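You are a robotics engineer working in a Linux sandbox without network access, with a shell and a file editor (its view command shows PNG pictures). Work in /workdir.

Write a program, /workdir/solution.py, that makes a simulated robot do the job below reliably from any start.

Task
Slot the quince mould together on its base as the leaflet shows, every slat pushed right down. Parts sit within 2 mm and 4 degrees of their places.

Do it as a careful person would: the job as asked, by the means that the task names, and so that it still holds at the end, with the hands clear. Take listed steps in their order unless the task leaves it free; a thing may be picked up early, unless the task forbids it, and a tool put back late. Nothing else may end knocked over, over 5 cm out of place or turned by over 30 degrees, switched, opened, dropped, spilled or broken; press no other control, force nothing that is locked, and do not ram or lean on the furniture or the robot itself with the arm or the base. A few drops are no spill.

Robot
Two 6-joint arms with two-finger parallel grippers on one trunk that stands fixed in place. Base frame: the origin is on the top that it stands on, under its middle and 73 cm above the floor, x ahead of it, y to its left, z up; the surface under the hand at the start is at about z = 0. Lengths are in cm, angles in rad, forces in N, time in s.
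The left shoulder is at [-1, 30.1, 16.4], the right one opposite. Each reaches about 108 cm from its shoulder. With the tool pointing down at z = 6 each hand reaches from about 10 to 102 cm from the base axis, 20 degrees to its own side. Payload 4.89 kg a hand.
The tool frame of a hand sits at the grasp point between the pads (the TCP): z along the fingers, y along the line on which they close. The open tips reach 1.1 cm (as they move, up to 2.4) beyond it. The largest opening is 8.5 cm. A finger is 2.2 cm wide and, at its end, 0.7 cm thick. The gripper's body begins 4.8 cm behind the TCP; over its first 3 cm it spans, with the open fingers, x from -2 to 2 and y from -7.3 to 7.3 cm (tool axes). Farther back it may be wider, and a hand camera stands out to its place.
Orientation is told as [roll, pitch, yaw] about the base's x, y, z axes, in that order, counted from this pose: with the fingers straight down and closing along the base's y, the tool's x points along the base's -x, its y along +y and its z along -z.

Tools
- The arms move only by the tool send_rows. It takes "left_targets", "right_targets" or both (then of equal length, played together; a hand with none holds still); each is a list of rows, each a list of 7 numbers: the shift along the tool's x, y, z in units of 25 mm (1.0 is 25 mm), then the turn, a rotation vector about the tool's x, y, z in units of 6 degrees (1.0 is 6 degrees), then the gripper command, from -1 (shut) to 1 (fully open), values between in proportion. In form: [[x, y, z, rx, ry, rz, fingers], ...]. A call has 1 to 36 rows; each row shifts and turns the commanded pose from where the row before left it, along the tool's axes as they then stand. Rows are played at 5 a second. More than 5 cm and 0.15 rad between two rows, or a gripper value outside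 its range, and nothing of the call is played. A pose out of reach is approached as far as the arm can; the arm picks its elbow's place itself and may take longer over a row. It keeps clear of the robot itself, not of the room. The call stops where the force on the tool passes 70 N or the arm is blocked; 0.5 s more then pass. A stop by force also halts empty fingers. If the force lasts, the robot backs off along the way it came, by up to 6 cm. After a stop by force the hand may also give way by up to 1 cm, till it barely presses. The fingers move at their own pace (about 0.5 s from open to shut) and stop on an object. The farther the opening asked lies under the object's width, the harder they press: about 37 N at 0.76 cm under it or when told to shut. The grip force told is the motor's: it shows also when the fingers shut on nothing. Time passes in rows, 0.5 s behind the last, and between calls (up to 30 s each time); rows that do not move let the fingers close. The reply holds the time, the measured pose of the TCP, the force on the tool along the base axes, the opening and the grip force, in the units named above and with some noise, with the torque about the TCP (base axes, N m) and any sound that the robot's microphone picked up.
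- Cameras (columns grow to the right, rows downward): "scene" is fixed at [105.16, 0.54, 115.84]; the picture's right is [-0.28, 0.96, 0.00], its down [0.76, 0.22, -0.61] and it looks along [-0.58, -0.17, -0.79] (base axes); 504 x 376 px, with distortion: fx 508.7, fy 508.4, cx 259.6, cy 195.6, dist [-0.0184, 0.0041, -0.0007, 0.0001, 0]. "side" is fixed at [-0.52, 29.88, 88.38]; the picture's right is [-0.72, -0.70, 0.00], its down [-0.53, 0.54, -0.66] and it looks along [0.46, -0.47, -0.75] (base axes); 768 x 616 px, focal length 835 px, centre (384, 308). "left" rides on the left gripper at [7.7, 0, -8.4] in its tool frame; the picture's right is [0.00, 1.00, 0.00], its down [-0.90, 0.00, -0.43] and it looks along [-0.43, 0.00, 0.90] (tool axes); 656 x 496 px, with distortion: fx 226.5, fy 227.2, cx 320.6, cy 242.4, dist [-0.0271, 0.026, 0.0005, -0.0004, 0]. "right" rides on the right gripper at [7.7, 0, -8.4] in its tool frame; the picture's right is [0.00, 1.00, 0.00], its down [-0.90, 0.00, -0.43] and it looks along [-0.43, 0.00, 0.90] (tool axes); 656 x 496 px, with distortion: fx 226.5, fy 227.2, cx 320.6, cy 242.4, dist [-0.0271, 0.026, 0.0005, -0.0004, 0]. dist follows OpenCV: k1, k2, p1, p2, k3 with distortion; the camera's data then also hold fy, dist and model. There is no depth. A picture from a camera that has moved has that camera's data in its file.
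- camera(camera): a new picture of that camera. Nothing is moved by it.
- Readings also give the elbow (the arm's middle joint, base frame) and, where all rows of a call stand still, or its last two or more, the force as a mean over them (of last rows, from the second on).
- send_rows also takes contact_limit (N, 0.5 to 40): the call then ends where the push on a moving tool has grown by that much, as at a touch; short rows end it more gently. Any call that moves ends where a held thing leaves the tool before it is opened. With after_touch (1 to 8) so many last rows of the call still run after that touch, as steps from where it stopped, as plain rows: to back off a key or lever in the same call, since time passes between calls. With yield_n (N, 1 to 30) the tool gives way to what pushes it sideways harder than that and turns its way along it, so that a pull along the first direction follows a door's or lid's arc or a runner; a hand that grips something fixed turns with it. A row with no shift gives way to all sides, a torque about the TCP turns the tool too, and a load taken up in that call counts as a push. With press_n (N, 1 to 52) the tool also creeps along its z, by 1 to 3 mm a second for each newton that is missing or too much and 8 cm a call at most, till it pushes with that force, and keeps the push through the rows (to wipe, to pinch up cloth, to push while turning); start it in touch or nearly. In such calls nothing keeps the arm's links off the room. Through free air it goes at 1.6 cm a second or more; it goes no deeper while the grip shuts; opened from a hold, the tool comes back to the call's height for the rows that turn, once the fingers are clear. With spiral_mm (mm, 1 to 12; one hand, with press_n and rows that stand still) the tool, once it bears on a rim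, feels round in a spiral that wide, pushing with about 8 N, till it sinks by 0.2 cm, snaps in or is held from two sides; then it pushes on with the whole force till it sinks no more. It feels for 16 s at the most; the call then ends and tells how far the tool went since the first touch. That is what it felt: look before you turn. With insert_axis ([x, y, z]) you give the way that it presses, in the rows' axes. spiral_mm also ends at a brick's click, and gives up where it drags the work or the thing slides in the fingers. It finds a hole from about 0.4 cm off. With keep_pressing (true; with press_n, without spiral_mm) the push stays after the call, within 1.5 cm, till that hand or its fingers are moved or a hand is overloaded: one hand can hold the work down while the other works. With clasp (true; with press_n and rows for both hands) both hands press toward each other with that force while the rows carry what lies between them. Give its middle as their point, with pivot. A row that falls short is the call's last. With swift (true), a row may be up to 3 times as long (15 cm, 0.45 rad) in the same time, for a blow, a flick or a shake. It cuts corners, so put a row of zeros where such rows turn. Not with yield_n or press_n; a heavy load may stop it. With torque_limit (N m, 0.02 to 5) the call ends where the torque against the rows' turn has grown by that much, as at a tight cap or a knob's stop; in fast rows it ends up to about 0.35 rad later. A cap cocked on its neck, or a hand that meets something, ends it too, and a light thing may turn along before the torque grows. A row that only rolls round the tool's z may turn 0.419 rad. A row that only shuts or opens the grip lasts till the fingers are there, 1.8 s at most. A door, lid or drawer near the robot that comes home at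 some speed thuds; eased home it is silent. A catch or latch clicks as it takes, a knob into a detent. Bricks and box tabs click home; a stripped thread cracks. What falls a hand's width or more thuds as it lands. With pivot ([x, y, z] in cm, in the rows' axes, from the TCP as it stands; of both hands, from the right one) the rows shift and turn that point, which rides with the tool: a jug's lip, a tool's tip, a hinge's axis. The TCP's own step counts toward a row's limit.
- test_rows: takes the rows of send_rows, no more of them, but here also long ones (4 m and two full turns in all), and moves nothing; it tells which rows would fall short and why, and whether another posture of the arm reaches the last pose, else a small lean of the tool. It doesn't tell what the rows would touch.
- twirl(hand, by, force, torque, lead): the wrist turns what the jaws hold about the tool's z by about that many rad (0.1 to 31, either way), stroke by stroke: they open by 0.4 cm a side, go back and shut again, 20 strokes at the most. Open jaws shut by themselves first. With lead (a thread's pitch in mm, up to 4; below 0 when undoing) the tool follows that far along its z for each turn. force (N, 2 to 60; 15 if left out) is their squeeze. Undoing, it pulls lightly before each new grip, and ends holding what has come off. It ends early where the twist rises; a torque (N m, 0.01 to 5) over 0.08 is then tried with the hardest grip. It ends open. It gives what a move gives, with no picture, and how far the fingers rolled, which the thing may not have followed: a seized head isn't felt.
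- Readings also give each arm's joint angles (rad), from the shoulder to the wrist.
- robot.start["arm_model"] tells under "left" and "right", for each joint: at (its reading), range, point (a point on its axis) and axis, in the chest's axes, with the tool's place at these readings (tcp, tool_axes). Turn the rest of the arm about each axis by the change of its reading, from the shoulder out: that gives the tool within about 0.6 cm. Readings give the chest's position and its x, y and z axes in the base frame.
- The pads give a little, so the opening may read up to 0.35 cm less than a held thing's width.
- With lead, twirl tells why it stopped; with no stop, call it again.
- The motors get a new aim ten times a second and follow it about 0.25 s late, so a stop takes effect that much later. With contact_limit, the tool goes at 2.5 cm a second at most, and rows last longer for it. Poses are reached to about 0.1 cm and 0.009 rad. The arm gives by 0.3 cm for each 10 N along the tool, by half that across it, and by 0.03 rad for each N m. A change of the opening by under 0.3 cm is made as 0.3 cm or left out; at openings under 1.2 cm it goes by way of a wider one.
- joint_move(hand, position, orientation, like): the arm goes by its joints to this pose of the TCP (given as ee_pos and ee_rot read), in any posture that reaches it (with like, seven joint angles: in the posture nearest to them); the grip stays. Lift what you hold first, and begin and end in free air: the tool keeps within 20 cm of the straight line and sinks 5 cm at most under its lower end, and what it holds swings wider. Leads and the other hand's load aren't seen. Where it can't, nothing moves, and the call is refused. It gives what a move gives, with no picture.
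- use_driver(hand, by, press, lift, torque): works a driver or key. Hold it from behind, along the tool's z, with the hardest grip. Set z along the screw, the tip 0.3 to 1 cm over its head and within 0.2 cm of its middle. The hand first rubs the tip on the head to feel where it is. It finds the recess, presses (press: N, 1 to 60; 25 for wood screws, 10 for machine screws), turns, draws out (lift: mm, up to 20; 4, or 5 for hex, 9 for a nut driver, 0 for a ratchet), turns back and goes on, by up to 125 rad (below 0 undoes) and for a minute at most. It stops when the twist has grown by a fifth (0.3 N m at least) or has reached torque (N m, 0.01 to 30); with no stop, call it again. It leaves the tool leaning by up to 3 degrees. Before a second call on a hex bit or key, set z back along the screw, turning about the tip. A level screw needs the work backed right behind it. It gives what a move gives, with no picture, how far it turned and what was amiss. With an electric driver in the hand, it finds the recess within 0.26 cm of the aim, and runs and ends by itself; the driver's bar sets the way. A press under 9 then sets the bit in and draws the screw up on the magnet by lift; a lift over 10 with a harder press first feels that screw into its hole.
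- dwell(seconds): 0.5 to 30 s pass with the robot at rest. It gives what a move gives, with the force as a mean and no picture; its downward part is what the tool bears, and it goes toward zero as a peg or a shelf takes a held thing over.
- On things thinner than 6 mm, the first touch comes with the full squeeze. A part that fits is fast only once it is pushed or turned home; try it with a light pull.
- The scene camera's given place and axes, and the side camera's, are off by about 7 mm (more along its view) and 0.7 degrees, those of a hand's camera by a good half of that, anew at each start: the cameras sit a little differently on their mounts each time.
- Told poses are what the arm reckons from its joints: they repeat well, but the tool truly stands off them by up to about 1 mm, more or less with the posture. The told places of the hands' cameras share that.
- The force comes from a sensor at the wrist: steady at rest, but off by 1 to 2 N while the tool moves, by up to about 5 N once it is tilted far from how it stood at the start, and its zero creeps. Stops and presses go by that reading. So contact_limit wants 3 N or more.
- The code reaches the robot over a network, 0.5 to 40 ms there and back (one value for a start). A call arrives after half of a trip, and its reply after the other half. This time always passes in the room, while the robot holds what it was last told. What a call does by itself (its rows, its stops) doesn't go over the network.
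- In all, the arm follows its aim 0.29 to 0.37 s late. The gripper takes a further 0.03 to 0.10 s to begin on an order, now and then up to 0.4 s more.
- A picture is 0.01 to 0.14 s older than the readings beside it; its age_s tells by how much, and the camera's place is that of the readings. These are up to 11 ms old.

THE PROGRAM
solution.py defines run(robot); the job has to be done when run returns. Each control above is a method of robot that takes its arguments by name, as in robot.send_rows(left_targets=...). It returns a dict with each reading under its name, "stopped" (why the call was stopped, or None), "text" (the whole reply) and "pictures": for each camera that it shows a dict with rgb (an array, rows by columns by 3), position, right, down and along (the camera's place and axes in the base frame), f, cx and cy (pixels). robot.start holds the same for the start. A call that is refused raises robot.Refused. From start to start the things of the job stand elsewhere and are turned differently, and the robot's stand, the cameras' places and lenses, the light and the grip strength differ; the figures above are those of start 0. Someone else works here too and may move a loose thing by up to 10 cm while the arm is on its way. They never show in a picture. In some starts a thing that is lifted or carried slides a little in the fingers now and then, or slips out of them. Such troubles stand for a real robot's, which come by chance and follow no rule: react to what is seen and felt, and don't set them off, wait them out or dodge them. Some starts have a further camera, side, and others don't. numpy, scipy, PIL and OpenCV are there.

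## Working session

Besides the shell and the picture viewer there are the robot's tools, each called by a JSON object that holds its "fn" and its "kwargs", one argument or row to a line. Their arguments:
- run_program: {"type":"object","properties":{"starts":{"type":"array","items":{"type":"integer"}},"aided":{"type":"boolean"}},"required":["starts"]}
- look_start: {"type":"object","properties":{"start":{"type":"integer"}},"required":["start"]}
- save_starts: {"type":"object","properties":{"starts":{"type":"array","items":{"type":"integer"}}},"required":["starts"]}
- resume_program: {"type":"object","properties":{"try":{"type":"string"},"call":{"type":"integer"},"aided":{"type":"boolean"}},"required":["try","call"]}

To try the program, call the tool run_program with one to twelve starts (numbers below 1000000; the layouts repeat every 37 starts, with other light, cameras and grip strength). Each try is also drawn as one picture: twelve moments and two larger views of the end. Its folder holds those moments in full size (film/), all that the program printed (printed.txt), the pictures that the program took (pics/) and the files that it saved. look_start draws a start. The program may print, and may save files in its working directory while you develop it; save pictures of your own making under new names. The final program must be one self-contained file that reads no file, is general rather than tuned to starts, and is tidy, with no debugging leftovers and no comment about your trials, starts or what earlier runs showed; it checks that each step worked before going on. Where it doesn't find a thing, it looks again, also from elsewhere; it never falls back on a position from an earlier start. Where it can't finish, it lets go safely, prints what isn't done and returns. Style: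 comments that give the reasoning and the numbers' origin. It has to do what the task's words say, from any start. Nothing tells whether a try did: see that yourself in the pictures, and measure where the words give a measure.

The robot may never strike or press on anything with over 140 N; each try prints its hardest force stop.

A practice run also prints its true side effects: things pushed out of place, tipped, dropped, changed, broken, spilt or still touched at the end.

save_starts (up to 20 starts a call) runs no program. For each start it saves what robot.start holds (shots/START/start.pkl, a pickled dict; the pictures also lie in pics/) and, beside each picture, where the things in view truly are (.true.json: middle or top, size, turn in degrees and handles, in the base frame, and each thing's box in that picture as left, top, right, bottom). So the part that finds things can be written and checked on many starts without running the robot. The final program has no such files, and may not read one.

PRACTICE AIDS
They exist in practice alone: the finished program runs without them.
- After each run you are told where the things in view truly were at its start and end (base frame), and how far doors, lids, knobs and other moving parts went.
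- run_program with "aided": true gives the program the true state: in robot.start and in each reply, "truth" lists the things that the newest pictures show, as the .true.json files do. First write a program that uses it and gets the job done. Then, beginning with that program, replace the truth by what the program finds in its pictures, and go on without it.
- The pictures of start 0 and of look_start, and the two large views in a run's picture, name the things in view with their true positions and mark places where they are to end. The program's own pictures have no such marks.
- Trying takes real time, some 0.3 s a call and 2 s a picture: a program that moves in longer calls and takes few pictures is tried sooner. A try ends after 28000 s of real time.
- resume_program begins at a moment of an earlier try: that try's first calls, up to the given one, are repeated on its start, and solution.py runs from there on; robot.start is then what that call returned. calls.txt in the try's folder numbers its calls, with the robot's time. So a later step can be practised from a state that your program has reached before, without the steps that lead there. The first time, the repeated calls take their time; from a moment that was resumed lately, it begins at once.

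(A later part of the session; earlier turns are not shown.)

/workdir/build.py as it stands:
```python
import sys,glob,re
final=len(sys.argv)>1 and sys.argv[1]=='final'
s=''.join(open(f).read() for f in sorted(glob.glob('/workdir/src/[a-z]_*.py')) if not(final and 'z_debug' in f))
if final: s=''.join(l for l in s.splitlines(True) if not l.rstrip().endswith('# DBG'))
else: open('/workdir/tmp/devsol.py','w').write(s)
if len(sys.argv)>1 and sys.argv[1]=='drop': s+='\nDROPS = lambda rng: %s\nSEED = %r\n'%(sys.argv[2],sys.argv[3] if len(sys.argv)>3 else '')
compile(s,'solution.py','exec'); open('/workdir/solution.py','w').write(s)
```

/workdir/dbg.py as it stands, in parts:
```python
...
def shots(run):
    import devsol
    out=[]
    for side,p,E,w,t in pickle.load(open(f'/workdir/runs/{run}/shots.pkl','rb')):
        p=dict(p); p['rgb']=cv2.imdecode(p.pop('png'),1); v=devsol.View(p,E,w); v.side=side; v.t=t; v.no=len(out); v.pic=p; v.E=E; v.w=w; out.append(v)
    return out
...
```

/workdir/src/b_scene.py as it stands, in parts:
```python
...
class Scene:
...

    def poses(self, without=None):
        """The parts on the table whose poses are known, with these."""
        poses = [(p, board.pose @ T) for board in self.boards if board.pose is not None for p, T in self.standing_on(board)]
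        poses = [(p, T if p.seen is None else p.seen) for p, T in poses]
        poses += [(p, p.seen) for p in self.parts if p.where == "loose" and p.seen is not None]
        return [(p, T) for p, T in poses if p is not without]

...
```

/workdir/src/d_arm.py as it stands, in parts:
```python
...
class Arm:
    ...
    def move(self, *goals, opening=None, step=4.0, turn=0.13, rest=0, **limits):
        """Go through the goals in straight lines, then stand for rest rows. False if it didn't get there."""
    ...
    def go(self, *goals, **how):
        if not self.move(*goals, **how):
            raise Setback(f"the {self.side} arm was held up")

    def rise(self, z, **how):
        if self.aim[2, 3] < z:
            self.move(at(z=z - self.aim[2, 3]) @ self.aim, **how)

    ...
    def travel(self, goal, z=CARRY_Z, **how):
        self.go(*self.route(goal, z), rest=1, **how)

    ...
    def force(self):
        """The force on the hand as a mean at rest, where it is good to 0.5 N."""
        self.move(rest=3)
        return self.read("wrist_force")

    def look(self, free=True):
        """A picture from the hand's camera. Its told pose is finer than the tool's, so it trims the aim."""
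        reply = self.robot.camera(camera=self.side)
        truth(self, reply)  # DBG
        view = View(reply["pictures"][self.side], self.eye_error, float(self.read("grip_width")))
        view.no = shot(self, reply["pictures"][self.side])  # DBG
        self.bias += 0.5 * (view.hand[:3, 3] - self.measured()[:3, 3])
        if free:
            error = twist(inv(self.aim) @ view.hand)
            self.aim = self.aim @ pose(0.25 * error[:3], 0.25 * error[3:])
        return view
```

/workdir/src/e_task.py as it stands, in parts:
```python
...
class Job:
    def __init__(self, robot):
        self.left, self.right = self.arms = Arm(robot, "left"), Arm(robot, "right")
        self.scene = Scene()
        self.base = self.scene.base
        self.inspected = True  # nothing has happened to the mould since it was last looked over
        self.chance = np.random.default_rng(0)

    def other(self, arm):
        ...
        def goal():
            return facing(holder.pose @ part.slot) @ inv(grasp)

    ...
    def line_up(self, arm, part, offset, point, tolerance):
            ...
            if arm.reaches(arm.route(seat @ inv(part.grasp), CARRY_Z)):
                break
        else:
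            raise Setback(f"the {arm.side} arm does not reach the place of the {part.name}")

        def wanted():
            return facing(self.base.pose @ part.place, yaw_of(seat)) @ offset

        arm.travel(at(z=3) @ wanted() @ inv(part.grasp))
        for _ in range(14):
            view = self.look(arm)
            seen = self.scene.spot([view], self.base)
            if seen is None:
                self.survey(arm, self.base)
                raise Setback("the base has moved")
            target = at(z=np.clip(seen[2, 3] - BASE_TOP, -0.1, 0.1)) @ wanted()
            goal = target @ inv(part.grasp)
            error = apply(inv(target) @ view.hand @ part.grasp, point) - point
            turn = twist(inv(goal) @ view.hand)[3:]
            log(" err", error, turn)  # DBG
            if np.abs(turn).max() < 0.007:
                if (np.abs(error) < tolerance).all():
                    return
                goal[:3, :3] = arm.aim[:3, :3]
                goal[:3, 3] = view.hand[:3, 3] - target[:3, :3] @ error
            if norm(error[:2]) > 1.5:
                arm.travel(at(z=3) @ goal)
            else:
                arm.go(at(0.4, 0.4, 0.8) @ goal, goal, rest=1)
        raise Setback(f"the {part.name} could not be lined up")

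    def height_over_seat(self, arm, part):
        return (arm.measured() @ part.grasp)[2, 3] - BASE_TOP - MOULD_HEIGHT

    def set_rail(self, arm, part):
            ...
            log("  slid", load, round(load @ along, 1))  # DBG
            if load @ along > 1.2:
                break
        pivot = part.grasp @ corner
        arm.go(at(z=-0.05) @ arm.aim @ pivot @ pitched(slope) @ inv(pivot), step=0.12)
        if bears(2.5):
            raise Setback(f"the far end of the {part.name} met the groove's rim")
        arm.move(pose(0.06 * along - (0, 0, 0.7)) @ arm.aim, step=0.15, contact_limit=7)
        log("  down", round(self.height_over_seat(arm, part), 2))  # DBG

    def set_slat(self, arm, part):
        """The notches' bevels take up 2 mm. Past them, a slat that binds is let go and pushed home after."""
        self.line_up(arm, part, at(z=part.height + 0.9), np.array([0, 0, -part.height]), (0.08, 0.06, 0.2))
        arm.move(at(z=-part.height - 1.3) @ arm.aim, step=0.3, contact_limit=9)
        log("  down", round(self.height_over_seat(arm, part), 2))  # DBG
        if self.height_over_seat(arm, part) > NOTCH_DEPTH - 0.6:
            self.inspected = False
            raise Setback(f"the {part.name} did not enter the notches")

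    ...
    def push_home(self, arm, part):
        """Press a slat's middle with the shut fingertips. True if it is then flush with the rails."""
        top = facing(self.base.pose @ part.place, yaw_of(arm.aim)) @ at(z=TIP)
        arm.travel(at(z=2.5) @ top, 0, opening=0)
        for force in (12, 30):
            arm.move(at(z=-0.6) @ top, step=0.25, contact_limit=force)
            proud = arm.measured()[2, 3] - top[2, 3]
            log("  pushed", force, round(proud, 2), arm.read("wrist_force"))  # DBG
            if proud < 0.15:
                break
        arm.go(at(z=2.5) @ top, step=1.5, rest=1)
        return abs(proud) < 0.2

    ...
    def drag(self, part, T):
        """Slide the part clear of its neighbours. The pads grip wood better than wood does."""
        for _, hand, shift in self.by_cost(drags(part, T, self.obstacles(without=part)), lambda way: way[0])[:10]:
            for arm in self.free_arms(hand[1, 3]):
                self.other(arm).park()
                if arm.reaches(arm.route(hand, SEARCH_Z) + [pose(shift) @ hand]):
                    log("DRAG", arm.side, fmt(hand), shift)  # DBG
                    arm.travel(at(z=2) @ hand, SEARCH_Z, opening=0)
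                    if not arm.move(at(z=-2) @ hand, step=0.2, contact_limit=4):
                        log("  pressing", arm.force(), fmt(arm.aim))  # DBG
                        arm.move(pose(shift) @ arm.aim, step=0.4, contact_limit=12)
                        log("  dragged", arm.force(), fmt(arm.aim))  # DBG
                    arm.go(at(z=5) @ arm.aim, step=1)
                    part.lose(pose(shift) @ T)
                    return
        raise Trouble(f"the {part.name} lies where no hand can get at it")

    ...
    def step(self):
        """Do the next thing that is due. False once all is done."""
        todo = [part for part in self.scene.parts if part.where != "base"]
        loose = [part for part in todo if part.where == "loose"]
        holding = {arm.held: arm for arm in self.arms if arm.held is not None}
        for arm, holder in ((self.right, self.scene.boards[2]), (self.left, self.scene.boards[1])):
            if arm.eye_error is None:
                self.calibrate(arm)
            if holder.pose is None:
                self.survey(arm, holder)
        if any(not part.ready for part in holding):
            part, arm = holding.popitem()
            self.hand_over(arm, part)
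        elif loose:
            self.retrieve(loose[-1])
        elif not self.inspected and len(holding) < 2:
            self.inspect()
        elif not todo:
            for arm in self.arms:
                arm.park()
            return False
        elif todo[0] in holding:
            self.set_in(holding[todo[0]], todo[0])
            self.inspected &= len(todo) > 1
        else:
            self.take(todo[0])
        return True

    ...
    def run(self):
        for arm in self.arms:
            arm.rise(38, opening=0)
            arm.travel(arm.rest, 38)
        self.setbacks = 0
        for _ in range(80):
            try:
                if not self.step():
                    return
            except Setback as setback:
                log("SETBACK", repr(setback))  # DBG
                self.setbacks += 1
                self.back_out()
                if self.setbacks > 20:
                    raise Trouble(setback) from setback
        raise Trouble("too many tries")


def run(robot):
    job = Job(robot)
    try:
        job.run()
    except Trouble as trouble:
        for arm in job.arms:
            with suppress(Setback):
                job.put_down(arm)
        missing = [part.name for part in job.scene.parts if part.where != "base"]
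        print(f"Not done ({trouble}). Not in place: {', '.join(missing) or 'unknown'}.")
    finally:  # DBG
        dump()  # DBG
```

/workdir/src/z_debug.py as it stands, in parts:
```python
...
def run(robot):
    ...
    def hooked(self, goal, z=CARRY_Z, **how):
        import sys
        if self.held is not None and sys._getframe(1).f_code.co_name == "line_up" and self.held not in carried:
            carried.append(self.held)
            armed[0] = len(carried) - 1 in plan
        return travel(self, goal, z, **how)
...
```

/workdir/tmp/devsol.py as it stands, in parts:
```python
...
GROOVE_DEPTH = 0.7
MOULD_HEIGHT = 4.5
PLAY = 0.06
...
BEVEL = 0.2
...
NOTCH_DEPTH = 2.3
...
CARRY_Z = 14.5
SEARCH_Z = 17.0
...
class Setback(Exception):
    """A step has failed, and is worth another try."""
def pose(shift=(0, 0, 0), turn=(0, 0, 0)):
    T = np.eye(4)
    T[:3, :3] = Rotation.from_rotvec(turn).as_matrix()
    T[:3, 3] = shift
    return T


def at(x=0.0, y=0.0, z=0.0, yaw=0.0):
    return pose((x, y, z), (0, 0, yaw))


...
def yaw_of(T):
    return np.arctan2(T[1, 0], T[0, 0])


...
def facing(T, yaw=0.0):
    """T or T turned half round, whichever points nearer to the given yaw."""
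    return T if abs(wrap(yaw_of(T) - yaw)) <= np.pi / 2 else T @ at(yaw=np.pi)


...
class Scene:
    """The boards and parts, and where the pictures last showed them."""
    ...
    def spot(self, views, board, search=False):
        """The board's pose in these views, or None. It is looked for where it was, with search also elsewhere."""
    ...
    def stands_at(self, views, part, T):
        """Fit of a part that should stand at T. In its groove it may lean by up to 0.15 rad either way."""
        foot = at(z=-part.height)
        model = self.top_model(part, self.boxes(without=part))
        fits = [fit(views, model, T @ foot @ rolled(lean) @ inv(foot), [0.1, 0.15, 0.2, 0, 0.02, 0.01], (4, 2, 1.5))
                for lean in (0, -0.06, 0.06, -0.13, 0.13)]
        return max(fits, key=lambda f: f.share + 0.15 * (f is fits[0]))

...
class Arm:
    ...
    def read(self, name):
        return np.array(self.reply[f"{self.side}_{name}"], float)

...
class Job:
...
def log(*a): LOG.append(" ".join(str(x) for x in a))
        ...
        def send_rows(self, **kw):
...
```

{"fn": "resume_program", "kwargs": {
  "try": "014_start6",
  "call": 133,
  "aided": true
}}

```text
start 6: the program ran to its end; ended at 200 s after 21 calls; force stops 0; side effects: quince slat is still touched; picture: runs/016_start6/film.png
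truly, at the start (base frame, cm): mould base middle [27.8, -9.1, 1.3], turned -124.0 degrees; side rail middle [32.6, 21.2, 3.4], turned 0.0 degrees; middle rail middle [32.6, 16.4, 3.4], turned 0.0 degrees; side rail middle [32.6, 11.6, 3.4], turned 0.0 degrees; end slat middle [32.7, -29.1, 3.1], turned -1.0 degrees; thin slat middle [32.6, -33.9, 3.1], turned -1.0 degrees; thin slat middle [32.5, -38.7, 3.1], turned -1.0 degrees; end slat middle [32.4, -43.5, 3.1], turned -1.0 degrees; mould leaflet middle [55.5, -20.7, 13.3], turned -89.0 degrees; slat holder middle [32.6, -36.3, 0.9], turned -91.0 degrees; rail holder middle [32.6, 16.4, 0.9], turned -90.0 degrees
truly, at the end (base frame, cm): mould base middle [27.8, -9.1, 1.3], turned -124.0 degrees; side rail middle [23.2, -5.9, 4.5], turned 56.0 degrees; middle rail middle [27.8, -9.1, 4.5], turned 56.0 degrees; side rail middle [32.5, -12.3, 4.5], turned 56.0 degrees; end slat middle [32.7, -29.0, 3.1], turned -1.0 degrees; thin slat middle [26.0, -11.5, 6.0], turned -34.0 degrees; thin slat middle [32.5, -38.6, 3.1], turned -1.0 degrees; end slat middle [32.4, -43.4, 3.1], turned -1.0 degrees; slat holder middle [32.6, -36.2, 0.9], turned -91.0 degrees; mould leaflet middle [55.5, -20.7, 13.3], turned -89.0 degrees; rail holder middle [32.6, 16.4, 0.9], turned -90.0 degrees
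5, 0.01]
down [28.4, -13.23, 11.38] [0.006, 0.082, -0.594] [-0.1, 0.1, -0.8] [-0.01, -0.01, 0.01]
down [28.37, -13.27, 11.07] [0.006, 0.082, -0.594] [-0.4, 0.1, -0.7] [-0.03, -0.04, 0.0]
down [28.4, -13.24, 10.73] [0.006, 0.082, -0.594] [-0.1, 0.5, -0.6] [-0.07, 0.0, 0.02]
down [28.42, -13.26, 10.45] [0.006, 0.082, -0.594] [-0.5, 0.0, -1.0] [-0.02, -0.07, 0.01]
down [28.42, -13.23, 10.14] [0.006, 0.082, -0.594] [-0.2, 0.1, -0.8] [-0.03, -0.03, 0.01]
down [28.41, -13.25, 9.85] [0.006, 0.082, -0.594] [-0.2, -0.1, -0.9] [0.0, -0.02, 0.01]
down [28.41, -13.23, 9.63] [0.006, 0.082, -0.594] [-0.2, -0.1, -1.0] [0.01, -0.01, 0.01]
down [28.42, -13.24, 9.3] [0.006, 0.082, -0.594] [-0.2, 0.2, -1.4] [-0.03, -0.01, 0.02]
[('mould base', [27.8, -9.1, 1.3], -124.0, 0), ('side rail', [23.1, -6.0, 4.5], 56.0, 0), ('middle rail', [27.8, -9.2, 4.5], 56.0, 0), ('side rail', [32.4, -12.3, 4.5], 56.0, 0), ('thin slat', [26.0, -11.6, 7.5], -34.0, 1)]
down [28.43, -13.23, 9.01] [0.006, 0.082, -0.594] [-0.4, 0.1, -1.2] [-0.03, -0.06, 0.01]
[('mould base', [27.8, -9.1, 1.3], -124.0, 0), ('side rail', [23.1, -6.0, 4.5], 56.0, 0), ('middle rail', [27.8, -9.2, 4.5], 56.0, 0), ('side rail', [32.4, -12.3, 4.5], 56.0, 0), ('thin slat', [26.0, -11.6, 7.2], -34.0, 1)]
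down [28.41, -13.26, 8.74] [0.006, 0.082, -0.594] [0.3, -0.1, 0.1] [0.01, 0.08, 0.03]
[('mould base', [27.8, -9.1, 1.3], -124.0, 0), ('side rail', [23.1, -6.0, 4.5], 56.0, 0), ('middle rail', [27.8, -9.2, 4.5], 56.0, 0), ('side rail', [32.4, -12.3, 4.5], 56.0, 0), ('thin slat', [26.0, -11.6, 7.0], -34.0, 1)]
down [28.43, -13.26, 8.53] [0.005, 0.078, -0.595] [-1.0, -1.5, 2.8] [-0.06, -0.05, 0.01]
[('mould base', [27.8, -9.1, 1.3], -124.0, 0), ('side rail', [23.1, -6.0, 4.5], 56.0, 0), ('middle rail', [27.8, -9.1, 4.5], 56.0, 0), ('side rail', [32.4, -12.3, 4.5], 56.0, 0), ('thin slat', [26.0, -11.6, 6.8], -34.0, 1)]
down [28.36, -13.24, 8.34] [0.005, 0.08, -0.595] [-2.6, -1.1, 6.2] [-0.05, -0.06, 0.0]
[('mould base', [27.8, -9.1, 1.3], -124.0, 0), ('side rail', [23.2, -6.0, 4.5], 56.0, 0), ('middle rail', [27.8, -9.1, 4.5], 56.0, 0), ('side rail', [32.4, -12.3, 4.5], 56.0, 1), ('thin slat', [26.0, -11.6, 6.5], -34.0, 4)]
down [28.36, -13.21, 7.81] [0.005, 0.087, -0.595] [-0.3, 0.1, 0.2] [0.13, 0.19, 0.01]
[('mould base', [27.8, -9.1, 1.3], -124.0, 0), ('side rail', [23.2, -5.9, 4.5], 56.0, 0), ('middle rail', [27.8, -9.1, 4.5], 56.0, 0), ('side rail', [32.5, -12.3, 4.5], 56.0, 1), ('thin slat', [26.0, -11.5, 6.0], -34.0, 5)]
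```

```bash
cd /workdir && for f in runs/01[0-4]*/log.txt; do echo -n "$f: "; grep -E "^  down" $f | awk '{printf "%s ", $2}'; echo; done | head -50; cat > solution.py <<'E'
import numpy as np, cv2
from scipy.spatial.transform import Rotation
np.set_printoptions(precision=2,suppress=True)
FLIP=np.diag([-1.,1,-1])
def run(robot):
    r=robot.start
    def show(t,r): print(t,r["right_ee_pos"],r["right_wrist_force"],r["right_grip_width"])
    def pic(n):
        c=robot.camera(camera="right")
        t=c["truth"]; t=t["things"] if isinstance(t,dict) else t
        print([(q["name"][:6],q["centre"],q.get("tilt")) for q in t if q["centre"][2]>4 and q["centre"][2]<9])
    pic(0)
    w=r["right_grip_width"]
    for o in (w+0.5,w+1.2):
        r=robot.send_rows(right_targets=[[0]*6+[2*o/8.5-1]]*4); show("open",r); pic(1)
E
```

```text
runs/010_start1/log.txt: 
runs/010_start10/log.txt: 
runs/010_start11/log.txt: [ [ [ [ [-2.6 [-0.4 [-0.5 [-0.3 [-0.2 [-2.2 [-0.3 [-0.9 [-0.3 [ [-2.5 [ [ [ [ [-1.4 
runs/010_start12/log.txt: [-0.5 [-0.6 [-0.4 [-0.7 [-2.3 [ [ [ [-0.2 [-2. [0.1 [-0.4 [-0.4 [-0.1 [-3.3 [-0.2 [-0.4 [-0.4 [ [-0.2 
runs/010_start13/log.txt: [ [ [ [ [-2.2 [-0.4 [-0.1 [-0.3 [-0.3 [-0.4 [ [-0.2 [-0.1 [ [-2.8 [ [ [-0.1 [ [-2.7 
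runs/010_start14/log.txt: 
runs/010_start15/log.txt: [-0.5 [-0.3 [-0.3 [-0.1 [-2.1 [ [ [ [ [-2.6 [ [ [ [ [-1.7 [ [ [ [ [-2.1 
runs/010_start16/log.txt: [-0.4 [-0.2 [-0.6 [-0.6 [-2.6 [ [ [ [ [ [-0.3 [ [ [-0.1 [-2.5 [-0.9 [-0.5 [-0.4 [-0.5 [-3.1 
runs/010_start17/log.txt: [ [-0.8 [ [ [-2.1 [ [ [-0.3 [-0.4 [-2.5 [-0.3 [-0.3 [ [ [-0.2 [ [-0.1 [ [-0.1 [-2.2 
runs/010_start6/log.txt: [-0.7 [-1.9 [-0.9 [ [-0.4 [-0.2 [ [-0.3 [ [-3.4 [ [-0.6 [-0.4 [-0.4 [-3. [-0.2 [ [ [ [-2.3 
runs/010_start7/log.txt: [ [ [ [-0.2 [ [ [-0.3 [ [-0.6 [-2.1 [ [ [-0.1 [ [ 
runs/010_start9/log.txt: [-0.1 [-0.5 [ [ [-2.6 [ [-0.1 [ [-0.2 [-1.8 [ [ [ [ [-2. [-0.2 [-0.4 [-0.2 [0.5 [-1. 
runs/011_start10/log.txt: 0.06 0.02 0.03 -0.04 0.0 -0.0 0.02 
runs/011_start14/log.txt: 0.03 -0.03 -0.0 -0.07 -0.03 -0.01 -0.04 
runs/011_start6/log.txt: 0.06 0.03 0.04 -0.03 0.03 
runs/011_start7/log.txt: 0.04 0.04 0.0 -0.05 -0.04 0.01 0.01 
runs/012_start18/log.txt: 
runs/012_start19/log.txt: 0.03 
runs/012_start20/log.txt: 
runs/012_start21/log.txt: 0.02 -0.0 0.01 -0.0 0.09 
runs/012_start22/log.txt: 
runs/012_start23/log.txt: 0.0 -0.01 0.03 
runs/012_start24/log.txt: 0.05 -0.0 
runs/012_start25/log.txt: 0.02 0.02 0.05 0.1 -0.03 
runs/012_start26/log.txt: 
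runs/012_start30/log.txt: 0.01 0.02 0.05 0.04 -0.03 
runs/012_start32/log.txt: 0.06 0.06 0.05 
runs/012_start36/log.txt: 
runs/013_start0/log.txt: 
runs/013_start1/log.txt: 0.04 0.02 
runs/013_start10/log.txt: 0.05 0.05 0.02 
runs/013_start11/log.txt: 
runs/013_start2/log.txt: 0.01 0.05 0.03 -0.07 
runs/013_start3/log.txt: 0.02 0.01 0.03 -0.11 -0.04 -0.0 
runs/013_start4/log.txt: 0.0 0.03 0.04 -0.05 0.02 
runs/013_start5/log.txt: 0.05 0.02 0.02 -0.03 -0.0 
runs/013_start6/log.txt: 0.05 0.04 0.04 2.04 -0.06 
runs/013_start7/log.txt: 0.02 0.05 0.06 -0.01 
runs/013_start8/log.txt: 0.03 0.06 0.07 
runs/013_start9/log.txt: 0.03 0.06 
runs/014_start0/log.txt: 0.05 0.02 0.05 -0.05 -0.04 0.01 -0.02 
runs/014_start11/log.txt: 0.04 0.03 0.07 -0.05 -0.03 -0.01 0.02 
runs/014_start5/log.txt: 0.04 0.06 0.06 -0.02 -0.01 -0.5 -0.03 
runs/014_start6/log.txt: 0.07 0.04 0.07 1.95 1.86 -0.49 0.09 0.02 1.97 -0.03 
```

{"fn": "resume_program", "kwargs": {
  "try": "014_start6",
  "call": 134,
  "aided": true
}}

```text
start 6: the program ran to its end; ended at 184 s after 5 calls; force stops 0; side effects: none; picture: runs/017_start6/film.png
truly, at the start (base frame, cm): mould base middle [27.8, -9.1, 1.3], turned -124.0 degrees; side rail middle [32.6, 21.2, 3.4], turned 0.0 degrees; middle rail middle [32.6, 16.4, 3.4], turned 0.0 degrees; side rail middle [32.6, 11.6, 3.4], turned 0.0 degrees; end slat middle [32.7, -29.1, 3.1], turned -1.0 degrees; thin slat middle [32.6, -33.9, 3.1], turned -1.0 degrees; thin slat middle [32.5, -38.7, 3.1], turned -1.0 degrees; end slat middle [32.4, -43.5, 3.1], turned -1.0 degrees; mould leaflet middle [55.5, -20.7, 13.3], turned -89.0 degrees; slat holder middle [32.6, -36.3, 0.9], turned -91.0 degrees; rail holder middle [32.6,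 16.4, 0.9], turned -90.0 degrees
truly, at the end (base frame, cm): mould base middle [27.8, -9.1, 1.3], turned -124.0 degrees; side rail middle [23.2, -6.0, 4.5], turned 56.0 degrees; middle rail middle [27.8, -9.1, 4.5], turned 56.0 degrees; side rail middle [32.4, -12.3, 4.5], turned 56.0 degrees; end slat middle [32.7, -29.0, 3.1], turned -1.0 degrees; thin slat middle [26.0, -11.7, 4.9], turned -34.0 degrees; thin slat middle [32.5, -38.6, 3.1], turned -1.0 degrees; end slat middle [32.4, -43.4, 3.1], turned -1.0 degrees; slat holder middle [32.6, -36.2, 0.9], turned -91.0 degrees; mould leaflet middle [55.5, -20.7, 13.3], turned -89.0 degrees; rail holder middle [32.6, 16.4, 0.9], turned -90.0 degrees
[('side r', [23.2, -6.0, 4.5], 1), ('middle', [27.8, -9.1, 4.5], 0), ('side r', [32.4, -12.3, 4.5], 1), ('thin s', [26.0, -11.6, 6.7], 3)]
open [28.4, -13.26, 8.6] [-0.6, -0.1, -0.7] 1.08
[('side r', [23.2, -6.0, 4.5], 0), ('middle', [27.8, -9.1, 4.5], 0), ('side r', [32.4, -12.3, 4.5], 0), ('thin s', [26.0, -11.7, 4.9], 0)]
open [28.4, -13.26, 8.6] [-0.8, -0.2, -1.0] 1.81
[('side r', [23.2, -6.0, 4.5], 0), ('middle', [27.8, -9.1, 4.5], 0), ('side r', [32.4, -12.3, 4.5], 0), ('thin s', [26.0, -11.7, 4.9], 0)]
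```

{"fn": "resume_program", "kwargs": {
  "try": "014_start6",
  "call": 161,
  "aided": true
}}

```text
start 6: the program ran to its end; ended at 227 s after 5 calls; force stops 0; side effects: none; picture: runs/018_start6/film.png
truly, at the start (base frame, cm): mould base middle [27.8, -9.1, 1.3], turned -124.0 degrees; side rail middle [32.6, 21.2, 3.4], turned 0.0 degrees; middle rail middle [32.6, 16.4, 3.4], turned 0.0 degrees; side rail middle [32.6, 11.6, 3.4], turned 0.0 degrees; end slat middle [32.7, -29.1, 3.1], turned -1.0 degrees; thin slat middle [32.6, -33.9, 3.1], turned -1.0 degrees; thin slat middle [32.5, -38.7, 3.1], turned -1.0 degrees; end slat middle [32.4, -43.5, 3.1], turned -1.0 degrees; mould leaflet middle [55.5, -20.7, 13.3], turned -89.0 degrees; slat holder middle [32.6, -36.3, 0.9], turned -91.0 degrees; rail holder middle [32.6, 16.4, 0.9], turned -90.0 degrees
truly, at the end (base frame, cm): mould base middle [27.8, -9.1, 1.3], turned -124.0 degrees; side rail middle [23.3, -6.1, 4.5], turned 56.0 degrees; middle rail middle [28.0, -9.2, 4.5], turned 56.0 degrees; side rail middle [32.6, -12.4, 4.5], turned 56.0 degrees; end slat middle [32.7, -29.0, 3.1], turned -1.0 degrees; thin slat middle [26.5, -11.9, 6.0], turned -35.0 degrees; thin slat middle [32.5, -38.6, 3.1], turned -1.0 degrees; end slat middle [32.4, -43.4, 3.1], turned -1.0 degrees; slat holder middle [32.6, -36.2, 0.9], turned -91.0 degrees; mould leaflet middle [55.5, -20.7, 13.3], turned -89.0 degrees; rail holder middle [32.6, 16.4, 0.9], turned -90.0 degrees
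[('side r', [23.2, -6.0, 4.5], 2), ('middle', [27.8, -9.1, 4.5], 0), ('side r', [32.4, -12.3, 4.5], 0), ('thin s', [26.2, -11.7, 6.5], 5)]
open [28.49, -13.33, 7.8] [0.0, 0.2, -1.3] 1.08
[('side r', [23.3, -6.1, 4.5], 6), ('middle', [28.0, -9.2, 4.5], 5), ('side r', [32.6, -12.4, 4.5], 7), ('thin s', [26.5, -11.9, 6.0], 9)]
open [28.49, -13.33, 7.81] [0.0, 0.4, -1.5] 1.81
[('side r', [23.3, -6.1, 4.5], 6), ('middle', [28.0, -9.2, 4.5], 5), ('side r', [32.6, -12.4, 4.5], 7), ('thin s', [26.5, -11.9, 6.0], 9)]
```

{"fn": "resume_program", "kwargs": {
  "try": "014_start6",
  "call": 321,
  "aided": true
}}

```text
start 6: the program ran to its end; ended at 466 s after 5 calls; force stops 0; side effects: none; picture: runs/019_start6/film.png
truly, at the start (base frame, cm): mould base middle [27.8, -9.1, 1.3], turned -124.0 degrees; side rail middle [32.6, 21.2, 3.4], turned 0.0 degrees; middle rail middle [32.6, 16.4, 3.4], turned 0.0 degrees; side rail middle [32.6, 11.6, 3.4], turned 0.0 degrees; end slat middle [32.7, -29.1, 3.1], turned -1.0 degrees; thin slat middle [32.6, -33.9, 3.1], turned -1.0 degrees; thin slat middle [32.5, -38.7, 3.1], turned -1.0 degrees; end slat middle [32.4, -43.5, 3.1], turned -1.0 degrees; mould leaflet middle [55.5, -20.7, 13.3], turned -89.0 degrees; slat holder middle [32.6, -36.3, 0.9], turned -91.0 degrees; rail holder middle [32.6, 16.4, 0.9], turned -90.0 degrees
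truly, at the end (base frame, cm): mould base middle [27.8, -9.1, 1.3], turned -124.0 degrees; side rail middle [23.2, -6.0, 4.5], turned 56.0 degrees; middle rail middle [27.8, -9.1, 4.5], turned 56.0 degrees; side rail middle [32.4, -12.3, 4.5], turned 56.0 degrees; end slat middle [32.8, -29.2, 3.1], turned -1.0 degrees; thin slat middle [26.1, -11.7, 4.9], turned -34.0 degrees; thin slat middle [29.3, -6.4, 7.1], turned -34.0 degrees; end slat middle [33.1, -1.4, 4.9], turned -34.0 degrees; rail holder middle [32.6, 16.4, 0.9], turned -90.0 degrees; mould leaflet middle [55.5, -20.7, 13.3], turned -89.0 degrees; slat holder middle [32.6, -36.4, 0.9], turned -91.0 degrees
[('side r', [23.2, -6.0, 4.5], 0), ('middle', [27.8, -9.1, 4.5], 0), ('side r', [32.4, -12.3, 4.5], 0), ('thin s', [26.1, -11.7, 4.9], 0), ('thin s', [29.3, -6.4, 7.1], 0), ('end sl', [33.1, -1.4, 4.9], 0)]
open [35.33, -2.93, 8.44] [-0.7, 0.2, -0.6] 1.53
[('side r', [23.2, -6.0, 4.5], 0), ('middle', [27.8, -9.1, 4.5], 0), ('side r', [32.4, -12.3, 4.5], 0), ('thin s', [26.1, -11.7, 4.9], 0), ('thin s', [29.3, -6.4, 7.1], 0), ('end sl', [33.1, -1.4, 4.9], 0)]
open [35.33, -2.93, 8.44] [-0.6, 0.2, -0.5] 2.2
[('side r', [23.2, -6.0, 4.5], 0), ('middle', [27.8, -9.1, 4.5], 0), ('side r', [32.4, -12.3, 4.5], 0), ('thin s', [26.1, -11.7, 4.9], 0), ('thin s', [29.3, -6.4, 7.1], 0), ('end sl', [33.1, -1.4, 4.9], 0)]
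```

```bash
cd /workdir && python3 build.py && cat > tmp/r1.py <<'E'
import sys,re,glob; sys.path.insert(0,'/workdir'); import dbg,numpy as np
from devsol import *
import devsol as D
for run in sys.argv[1:]:
    S=dbg.shots(run); L=open(f'/workdir/runs/{run}/log.txt').read().split('\n')
    sc=Scene(); out=[]
    for i,l in enumerate(L):
        m=re.match(r'SEATED\? (.* rail) \[([\d, ]+)\]',l)
        if not m: continue
        part=[p for p in sc.parts if p.name==m[1]][0]; nos=[int(k) for k in m[2].split(',')]
        if len(nos)>1: continue
        sp=[x for x in L[:i] if x.startswith(' spot') and 'base' in x][-1]
        v=[float(x) for x in re.search(r'\((.*)\)',sp)[1].replace('|','').split()]
        sc.base.pose=at(v[0],v[1],2.6,np.radians(v[5])); part.where='base'
        views=[S[k] for k in nos]
        sc.spot(views,sc.base)
        seat=facing(sc.base.pose@part.place,yaw_of(views[0].hand))
        f=sc.stands_at(views,part,seat)
        out.append(round((inv(seat)@f.pose)[0,3],3))
    print(run,np.array(out),[l.split()[-1] for l in L if 'slid' in l and 'NOTE' not in l][:8])
E
python3 tmp/r1.py 011_start10 011_start14 011_start6 011_start7 014_start0 014_start11 014_start5 014_start6 013_start3 013_start4 013_start6 2>&1 | cut -c1-200
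```

```text
011_start10 [-0.061 -0.059 -0.062] ['5.3', '2.6', '2.9']
011_start14 [-0.059 -0.052 -0.077] ['3.0', '2.8', '3.2']
011_start6 [-0.05  -0.054 -0.071] ['1.2', '4.0', '3.0']
011_start7 [-0.056 -0.067 -0.068] ['2.4', '1.0', '7.2', '3.7']
014_start0 [-0.074 -0.068 -0.084] ['3.9', '1.8', '3.2']
014_start11 [-0.051 -0.064 -0.073] ['2.7', '3.1', '3.0']
014_start5 [-0.058 -0.065 -0.079] ['3.4', '5.4', '2.8']
014_start6 [-0.061 -0.07  -0.077] ['3.7', '1.2', '5.7', '2.8']
013_start3 [-0.056 -0.068 -0.072] ['2.6', '3.1', '2.5']
013_start4 [-0.072 -0.066 -0.076] ['0.0', '4.8', '2.6', '1.6']
013_start6 [-0.055 -0.075 -0.088] ['2.1', '0.1', '5.8', '2.6']
```

```bash
cd /workdir
cat > solution.py <<'E'
import numpy as np, cv2
from scipy.spatial.transform import Rotation
np.set_printoptions(precision=2,suppress=True)
FLIP=np.diag([-1.,1,-1])
def run(robot):
    r=robot.start
    def show(t,r): print(t,r["right_ee_pos"],r["right_wrist_force"],r["right_grip_width"])
    def pic():
        c=robot.camera(camera="right")
        t=c["truth"]; t=t["things"] if isinstance(t,dict) else t
        print([(q["name"][:6],q["centre"],q.get("tilt")) for q in t if q["centre"][2]>4 and q["centre"][2]<9])
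    def rows(d,n,g):
        R=Rotation.from_euler("xyz",r["right_ee_rot"]).as_matrix()
        return [[*map(float,FLIP@R.T@np.array(d)/n/2.5),0,0,0,g]]*n
    r=robot.send_rows(right_targets=[[0]*6+[-0.57]]*4); pic()
    r=robot.send_rows(right_targets=rows((0,0,5.5),4,-0.57)+rows((0,0,0),2,-1)+[[0,0,0,0,-0.87,0,-1]]*2); show("up",r); print(r["right_ee_rot"])
    r=robot.send_rows(right_targets=rows(np.array((26.07,-11.67,12.5))-r["right_ee_pos"],4,-1)+rows((0,0,0),2,-1)); pic()
    for f in (12,30):
        d=np.array((0,0,8.9-r["right_ee_pos"][2]))
        r=robot.send_rows(right_targets=rows(d,int(-d[2]/0.25)+1,-1),contact_limit=f); show("push",r); pic()
    r=robot.send_rows(right_targets=rows((0,0,4),4,-1)); pic()
E
```

```text
(no output)
```

{"fn": "resume_program", "kwargs": {
  "try": "014_start6",
  "call": 161,
  "aided": true
}}

```text
start 6: the program ran to its end; ended at 237 s after 11 calls; force stops 0; side effects: none; picture: runs/020_start6/film.png
truly, at the start (base frame, cm): mould base middle [27.8, -9.1, 1.3], turned -124.0 degrees; side rail middle [32.6, 21.2, 3.4], turned 0.0 degrees; middle rail middle [32.6, 16.4, 3.4], turned 0.0 degrees; side rail middle [32.6, 11.6, 3.4], turned 0.0 degrees; end slat middle [32.7, -29.1, 3.1], turned -1.0 degrees; thin slat middle [32.6, -33.9, 3.1], turned -1.0 degrees; thin slat middle [32.5, -38.7, 3.1], turned -1.0 degrees; end slat middle [32.4, -43.5, 3.1], turned -1.0 degrees; mould leaflet middle [55.5, -20.7, 13.3], turned -89.0 degrees; slat holder middle [32.6, -36.3, 0.9], turned -91.0 degrees; rail holder middle [32.6, 16.4, 0.9], turned -90.0 degrees
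truly, at the end (base frame, cm): mould base middle [27.8, -9.1, 1.3], turned -124.0 degrees; side rail middle [23.2, -5.9, 4.5], turned 56.0 degrees; middle rail middle [27.8, -9.1, 4.5], turned 56.0 degrees; side rail middle [32.4, -12.3, 4.5], turned 56.0 degrees; end slat middle [32.7, -29.0, 3.1], turned -1.0 degrees; thin slat middle [26.1, -11.6, 4.9], turned -34.0 degrees; thin slat middle [32.5, -38.6, 3.1], turned -1.0 degrees; end slat middle [32.4, -43.4, 3.1], turned -1.0 degrees; slat holder middle [32.6, -36.2, 0.9], turned -91.0 degrees; mould leaflet middle [55.5, -20.7, 13.3], turned -89.0 degrees; rail holder middle [32.6, 16.4, 0.9], turned -90.0 degrees
[('side r', [23.3, -6.1, 4.5], 6), ('middle', [28.0, -9.2, 4.5], 5), ('side r', [32.6, -12.4, 4.5], 7), ('thin s', [26.5, -11.9, 6.0], 9)]
up [28.55, -13.33, 13.34] [-0.4, -0.4, -0.7] 0.0
[0.0, -0.001, -0.607]
[('side r', [23.3, -6.1, 4.5], 6), ('middle', [28.0, -9.2, 4.5], 5), ('side r', [32.6, -12.4, 4.5], 7), ('thin s', [26.5, -11.9, 6.0], 9)]
push [26.09, -11.53, 9.47] [-0.6, 0.1, 0.7] 0.0
[('side r', [23.2, -5.9, 4.5], 0), ('middle', [27.8, -9.1, 4.5], 0), ('side r', [32.4, -12.3, 4.5], 0), ('thin s', [26.1, -11.6, 4.9], 0)]
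push [26.1, -11.52, 9.45] [-1.3, 0.2, 15.1] 0.0
[('side r', [23.2, -5.9, 4.5], 0), ('middle', [27.8, -9.1, 4.5], 0), ('side r', [32.4, -12.2, 4.5], 0), ('thin s', [26.1, -11.6, 4.9], 0)]
[('side r', [23.2, -5.9, 4.5], 0), ('middle', [27.8, -9.1, 4.5], 0), ('side r', [32.4, -12.3, 4.5], 0), ('thin s', [26.1, -11.6, 4.9], 0)]
```

```bash
cd /workdir && cp -r src tmp/src_v3 && python3 - <<'E'
import re
def sub(f,a,b,n=1):
    s=open(f).read(); assert s.count(a)>=1,(f,a); 
    if n==1: assert s.count(a)==1,(f,a,s.count(a))
    open(f,'w').write(s.replace(a,b))
e='src/e_task.py'
sub(e,'''        self.chance = np.random.default_rng(0)
''','''        self.setbacks = 0
        self.chance = np.random.default_rng(0)
''')
sub(e,'''        arm.travel(at(z=3) @ wanted() @ inv(part.grasp))
        for _ in range(14):''','''        def approach(goal):
            arm.travel(at(z=max(3, CARRY_Z - goal[2, 3])) @ goal)

        approach(wanted() @ inv(part.grasp))
        for _ in range(14):''')
sub(e,'''                arm.travel(at(z=3) @ goal)
            else:''','''                approach(goal)
            else:''')
sub(e,'''        log("  down", round(self.height_over_seat(arm, part), 2))  # DBG

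    def set_slat''','''        log("  down", round(self.height_over_seat(arm, part), 2))  # DBG
        if self.height_over_seat(arm, part) > GROOVE_DEPTH / 2:
            raise Setback(f"the {part.name} did not go down")
        self.scene.shift_rail(part, -PLAY * np.sign(along @ self.base.pose[:3, 0]))

    def set_slat''')
sub(e,'> NOTCH_DEPTH - 0.6:','> MOULD_HEIGHT - NOTCH_DEPTH - BEVEL / 2:')
sub(e,'if proud < 0.15:','if proud < 0.2:')
sub(e,'''                    arm.travel(at(z=2) @ hand, SEARCH_Z, opening=0)
                    if not arm.move(at(z=-2) @ hand, step=0.2, contact_limit=4):
''','''                    arm.travel(at(z=2) @ hand, SEARCH_Z, opening=0)
                    arm.move(at(z=0.4) @ hand, step=0.4, contact_limit=4)
                    if arm.bear_down(4, 2.5):
''')
sub(e,'''        for arm in self.arms:
            arm.rise(38, opening=0)
            arm.travel(arm.rest, 38)
        self.setbacks = 0
''','''        for arm in self.arms:
            arm.rise(38, opening=0)
            arm.travel(arm.rest, 38)
''')
sub(e,'except Trouble as trouble:','except (Trouble, Setback) as trouble:')
sub('src/d_arm.py','''    def look(self, free=True):''','''    def bear_down(self, force, depth):
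        """Sink in steps of 1.5 mm, each worth 5 N at most, till the hand pushes that hard. False if it never does."""
        free = self.force()[2]
        for _ in range(int(depth / 0.15)):
            self.go(at(z=-0.15) @ self.aim, rest=3)
            if self.read("wrist_force")[2] - free > force:
                return True
        return False

    def look(self, free=True):''')
sub('src/b_scene.py','''    def poses(self, without=None):''','''    def shift_rail(self, rail, x):
        """A rail sits at x along its groove. The slats' places follow the mean of the three rails."""
        for slat in self.slats:
            slat.place[0, 3] += (x - rail.place[0, 3]) / len(self.rails)
        rail.place[0, 3] = x

    def poses(self, without=None):''')
sub('src/z_debug.py','''sys._getframe(1).f_code.co_name == "line_up"''','''sys._getframe(1).f_code.co_name == "approach"''')
E
python3 build.py drop "[rng.randrange(7)]" b
```

```text
(no output)
```

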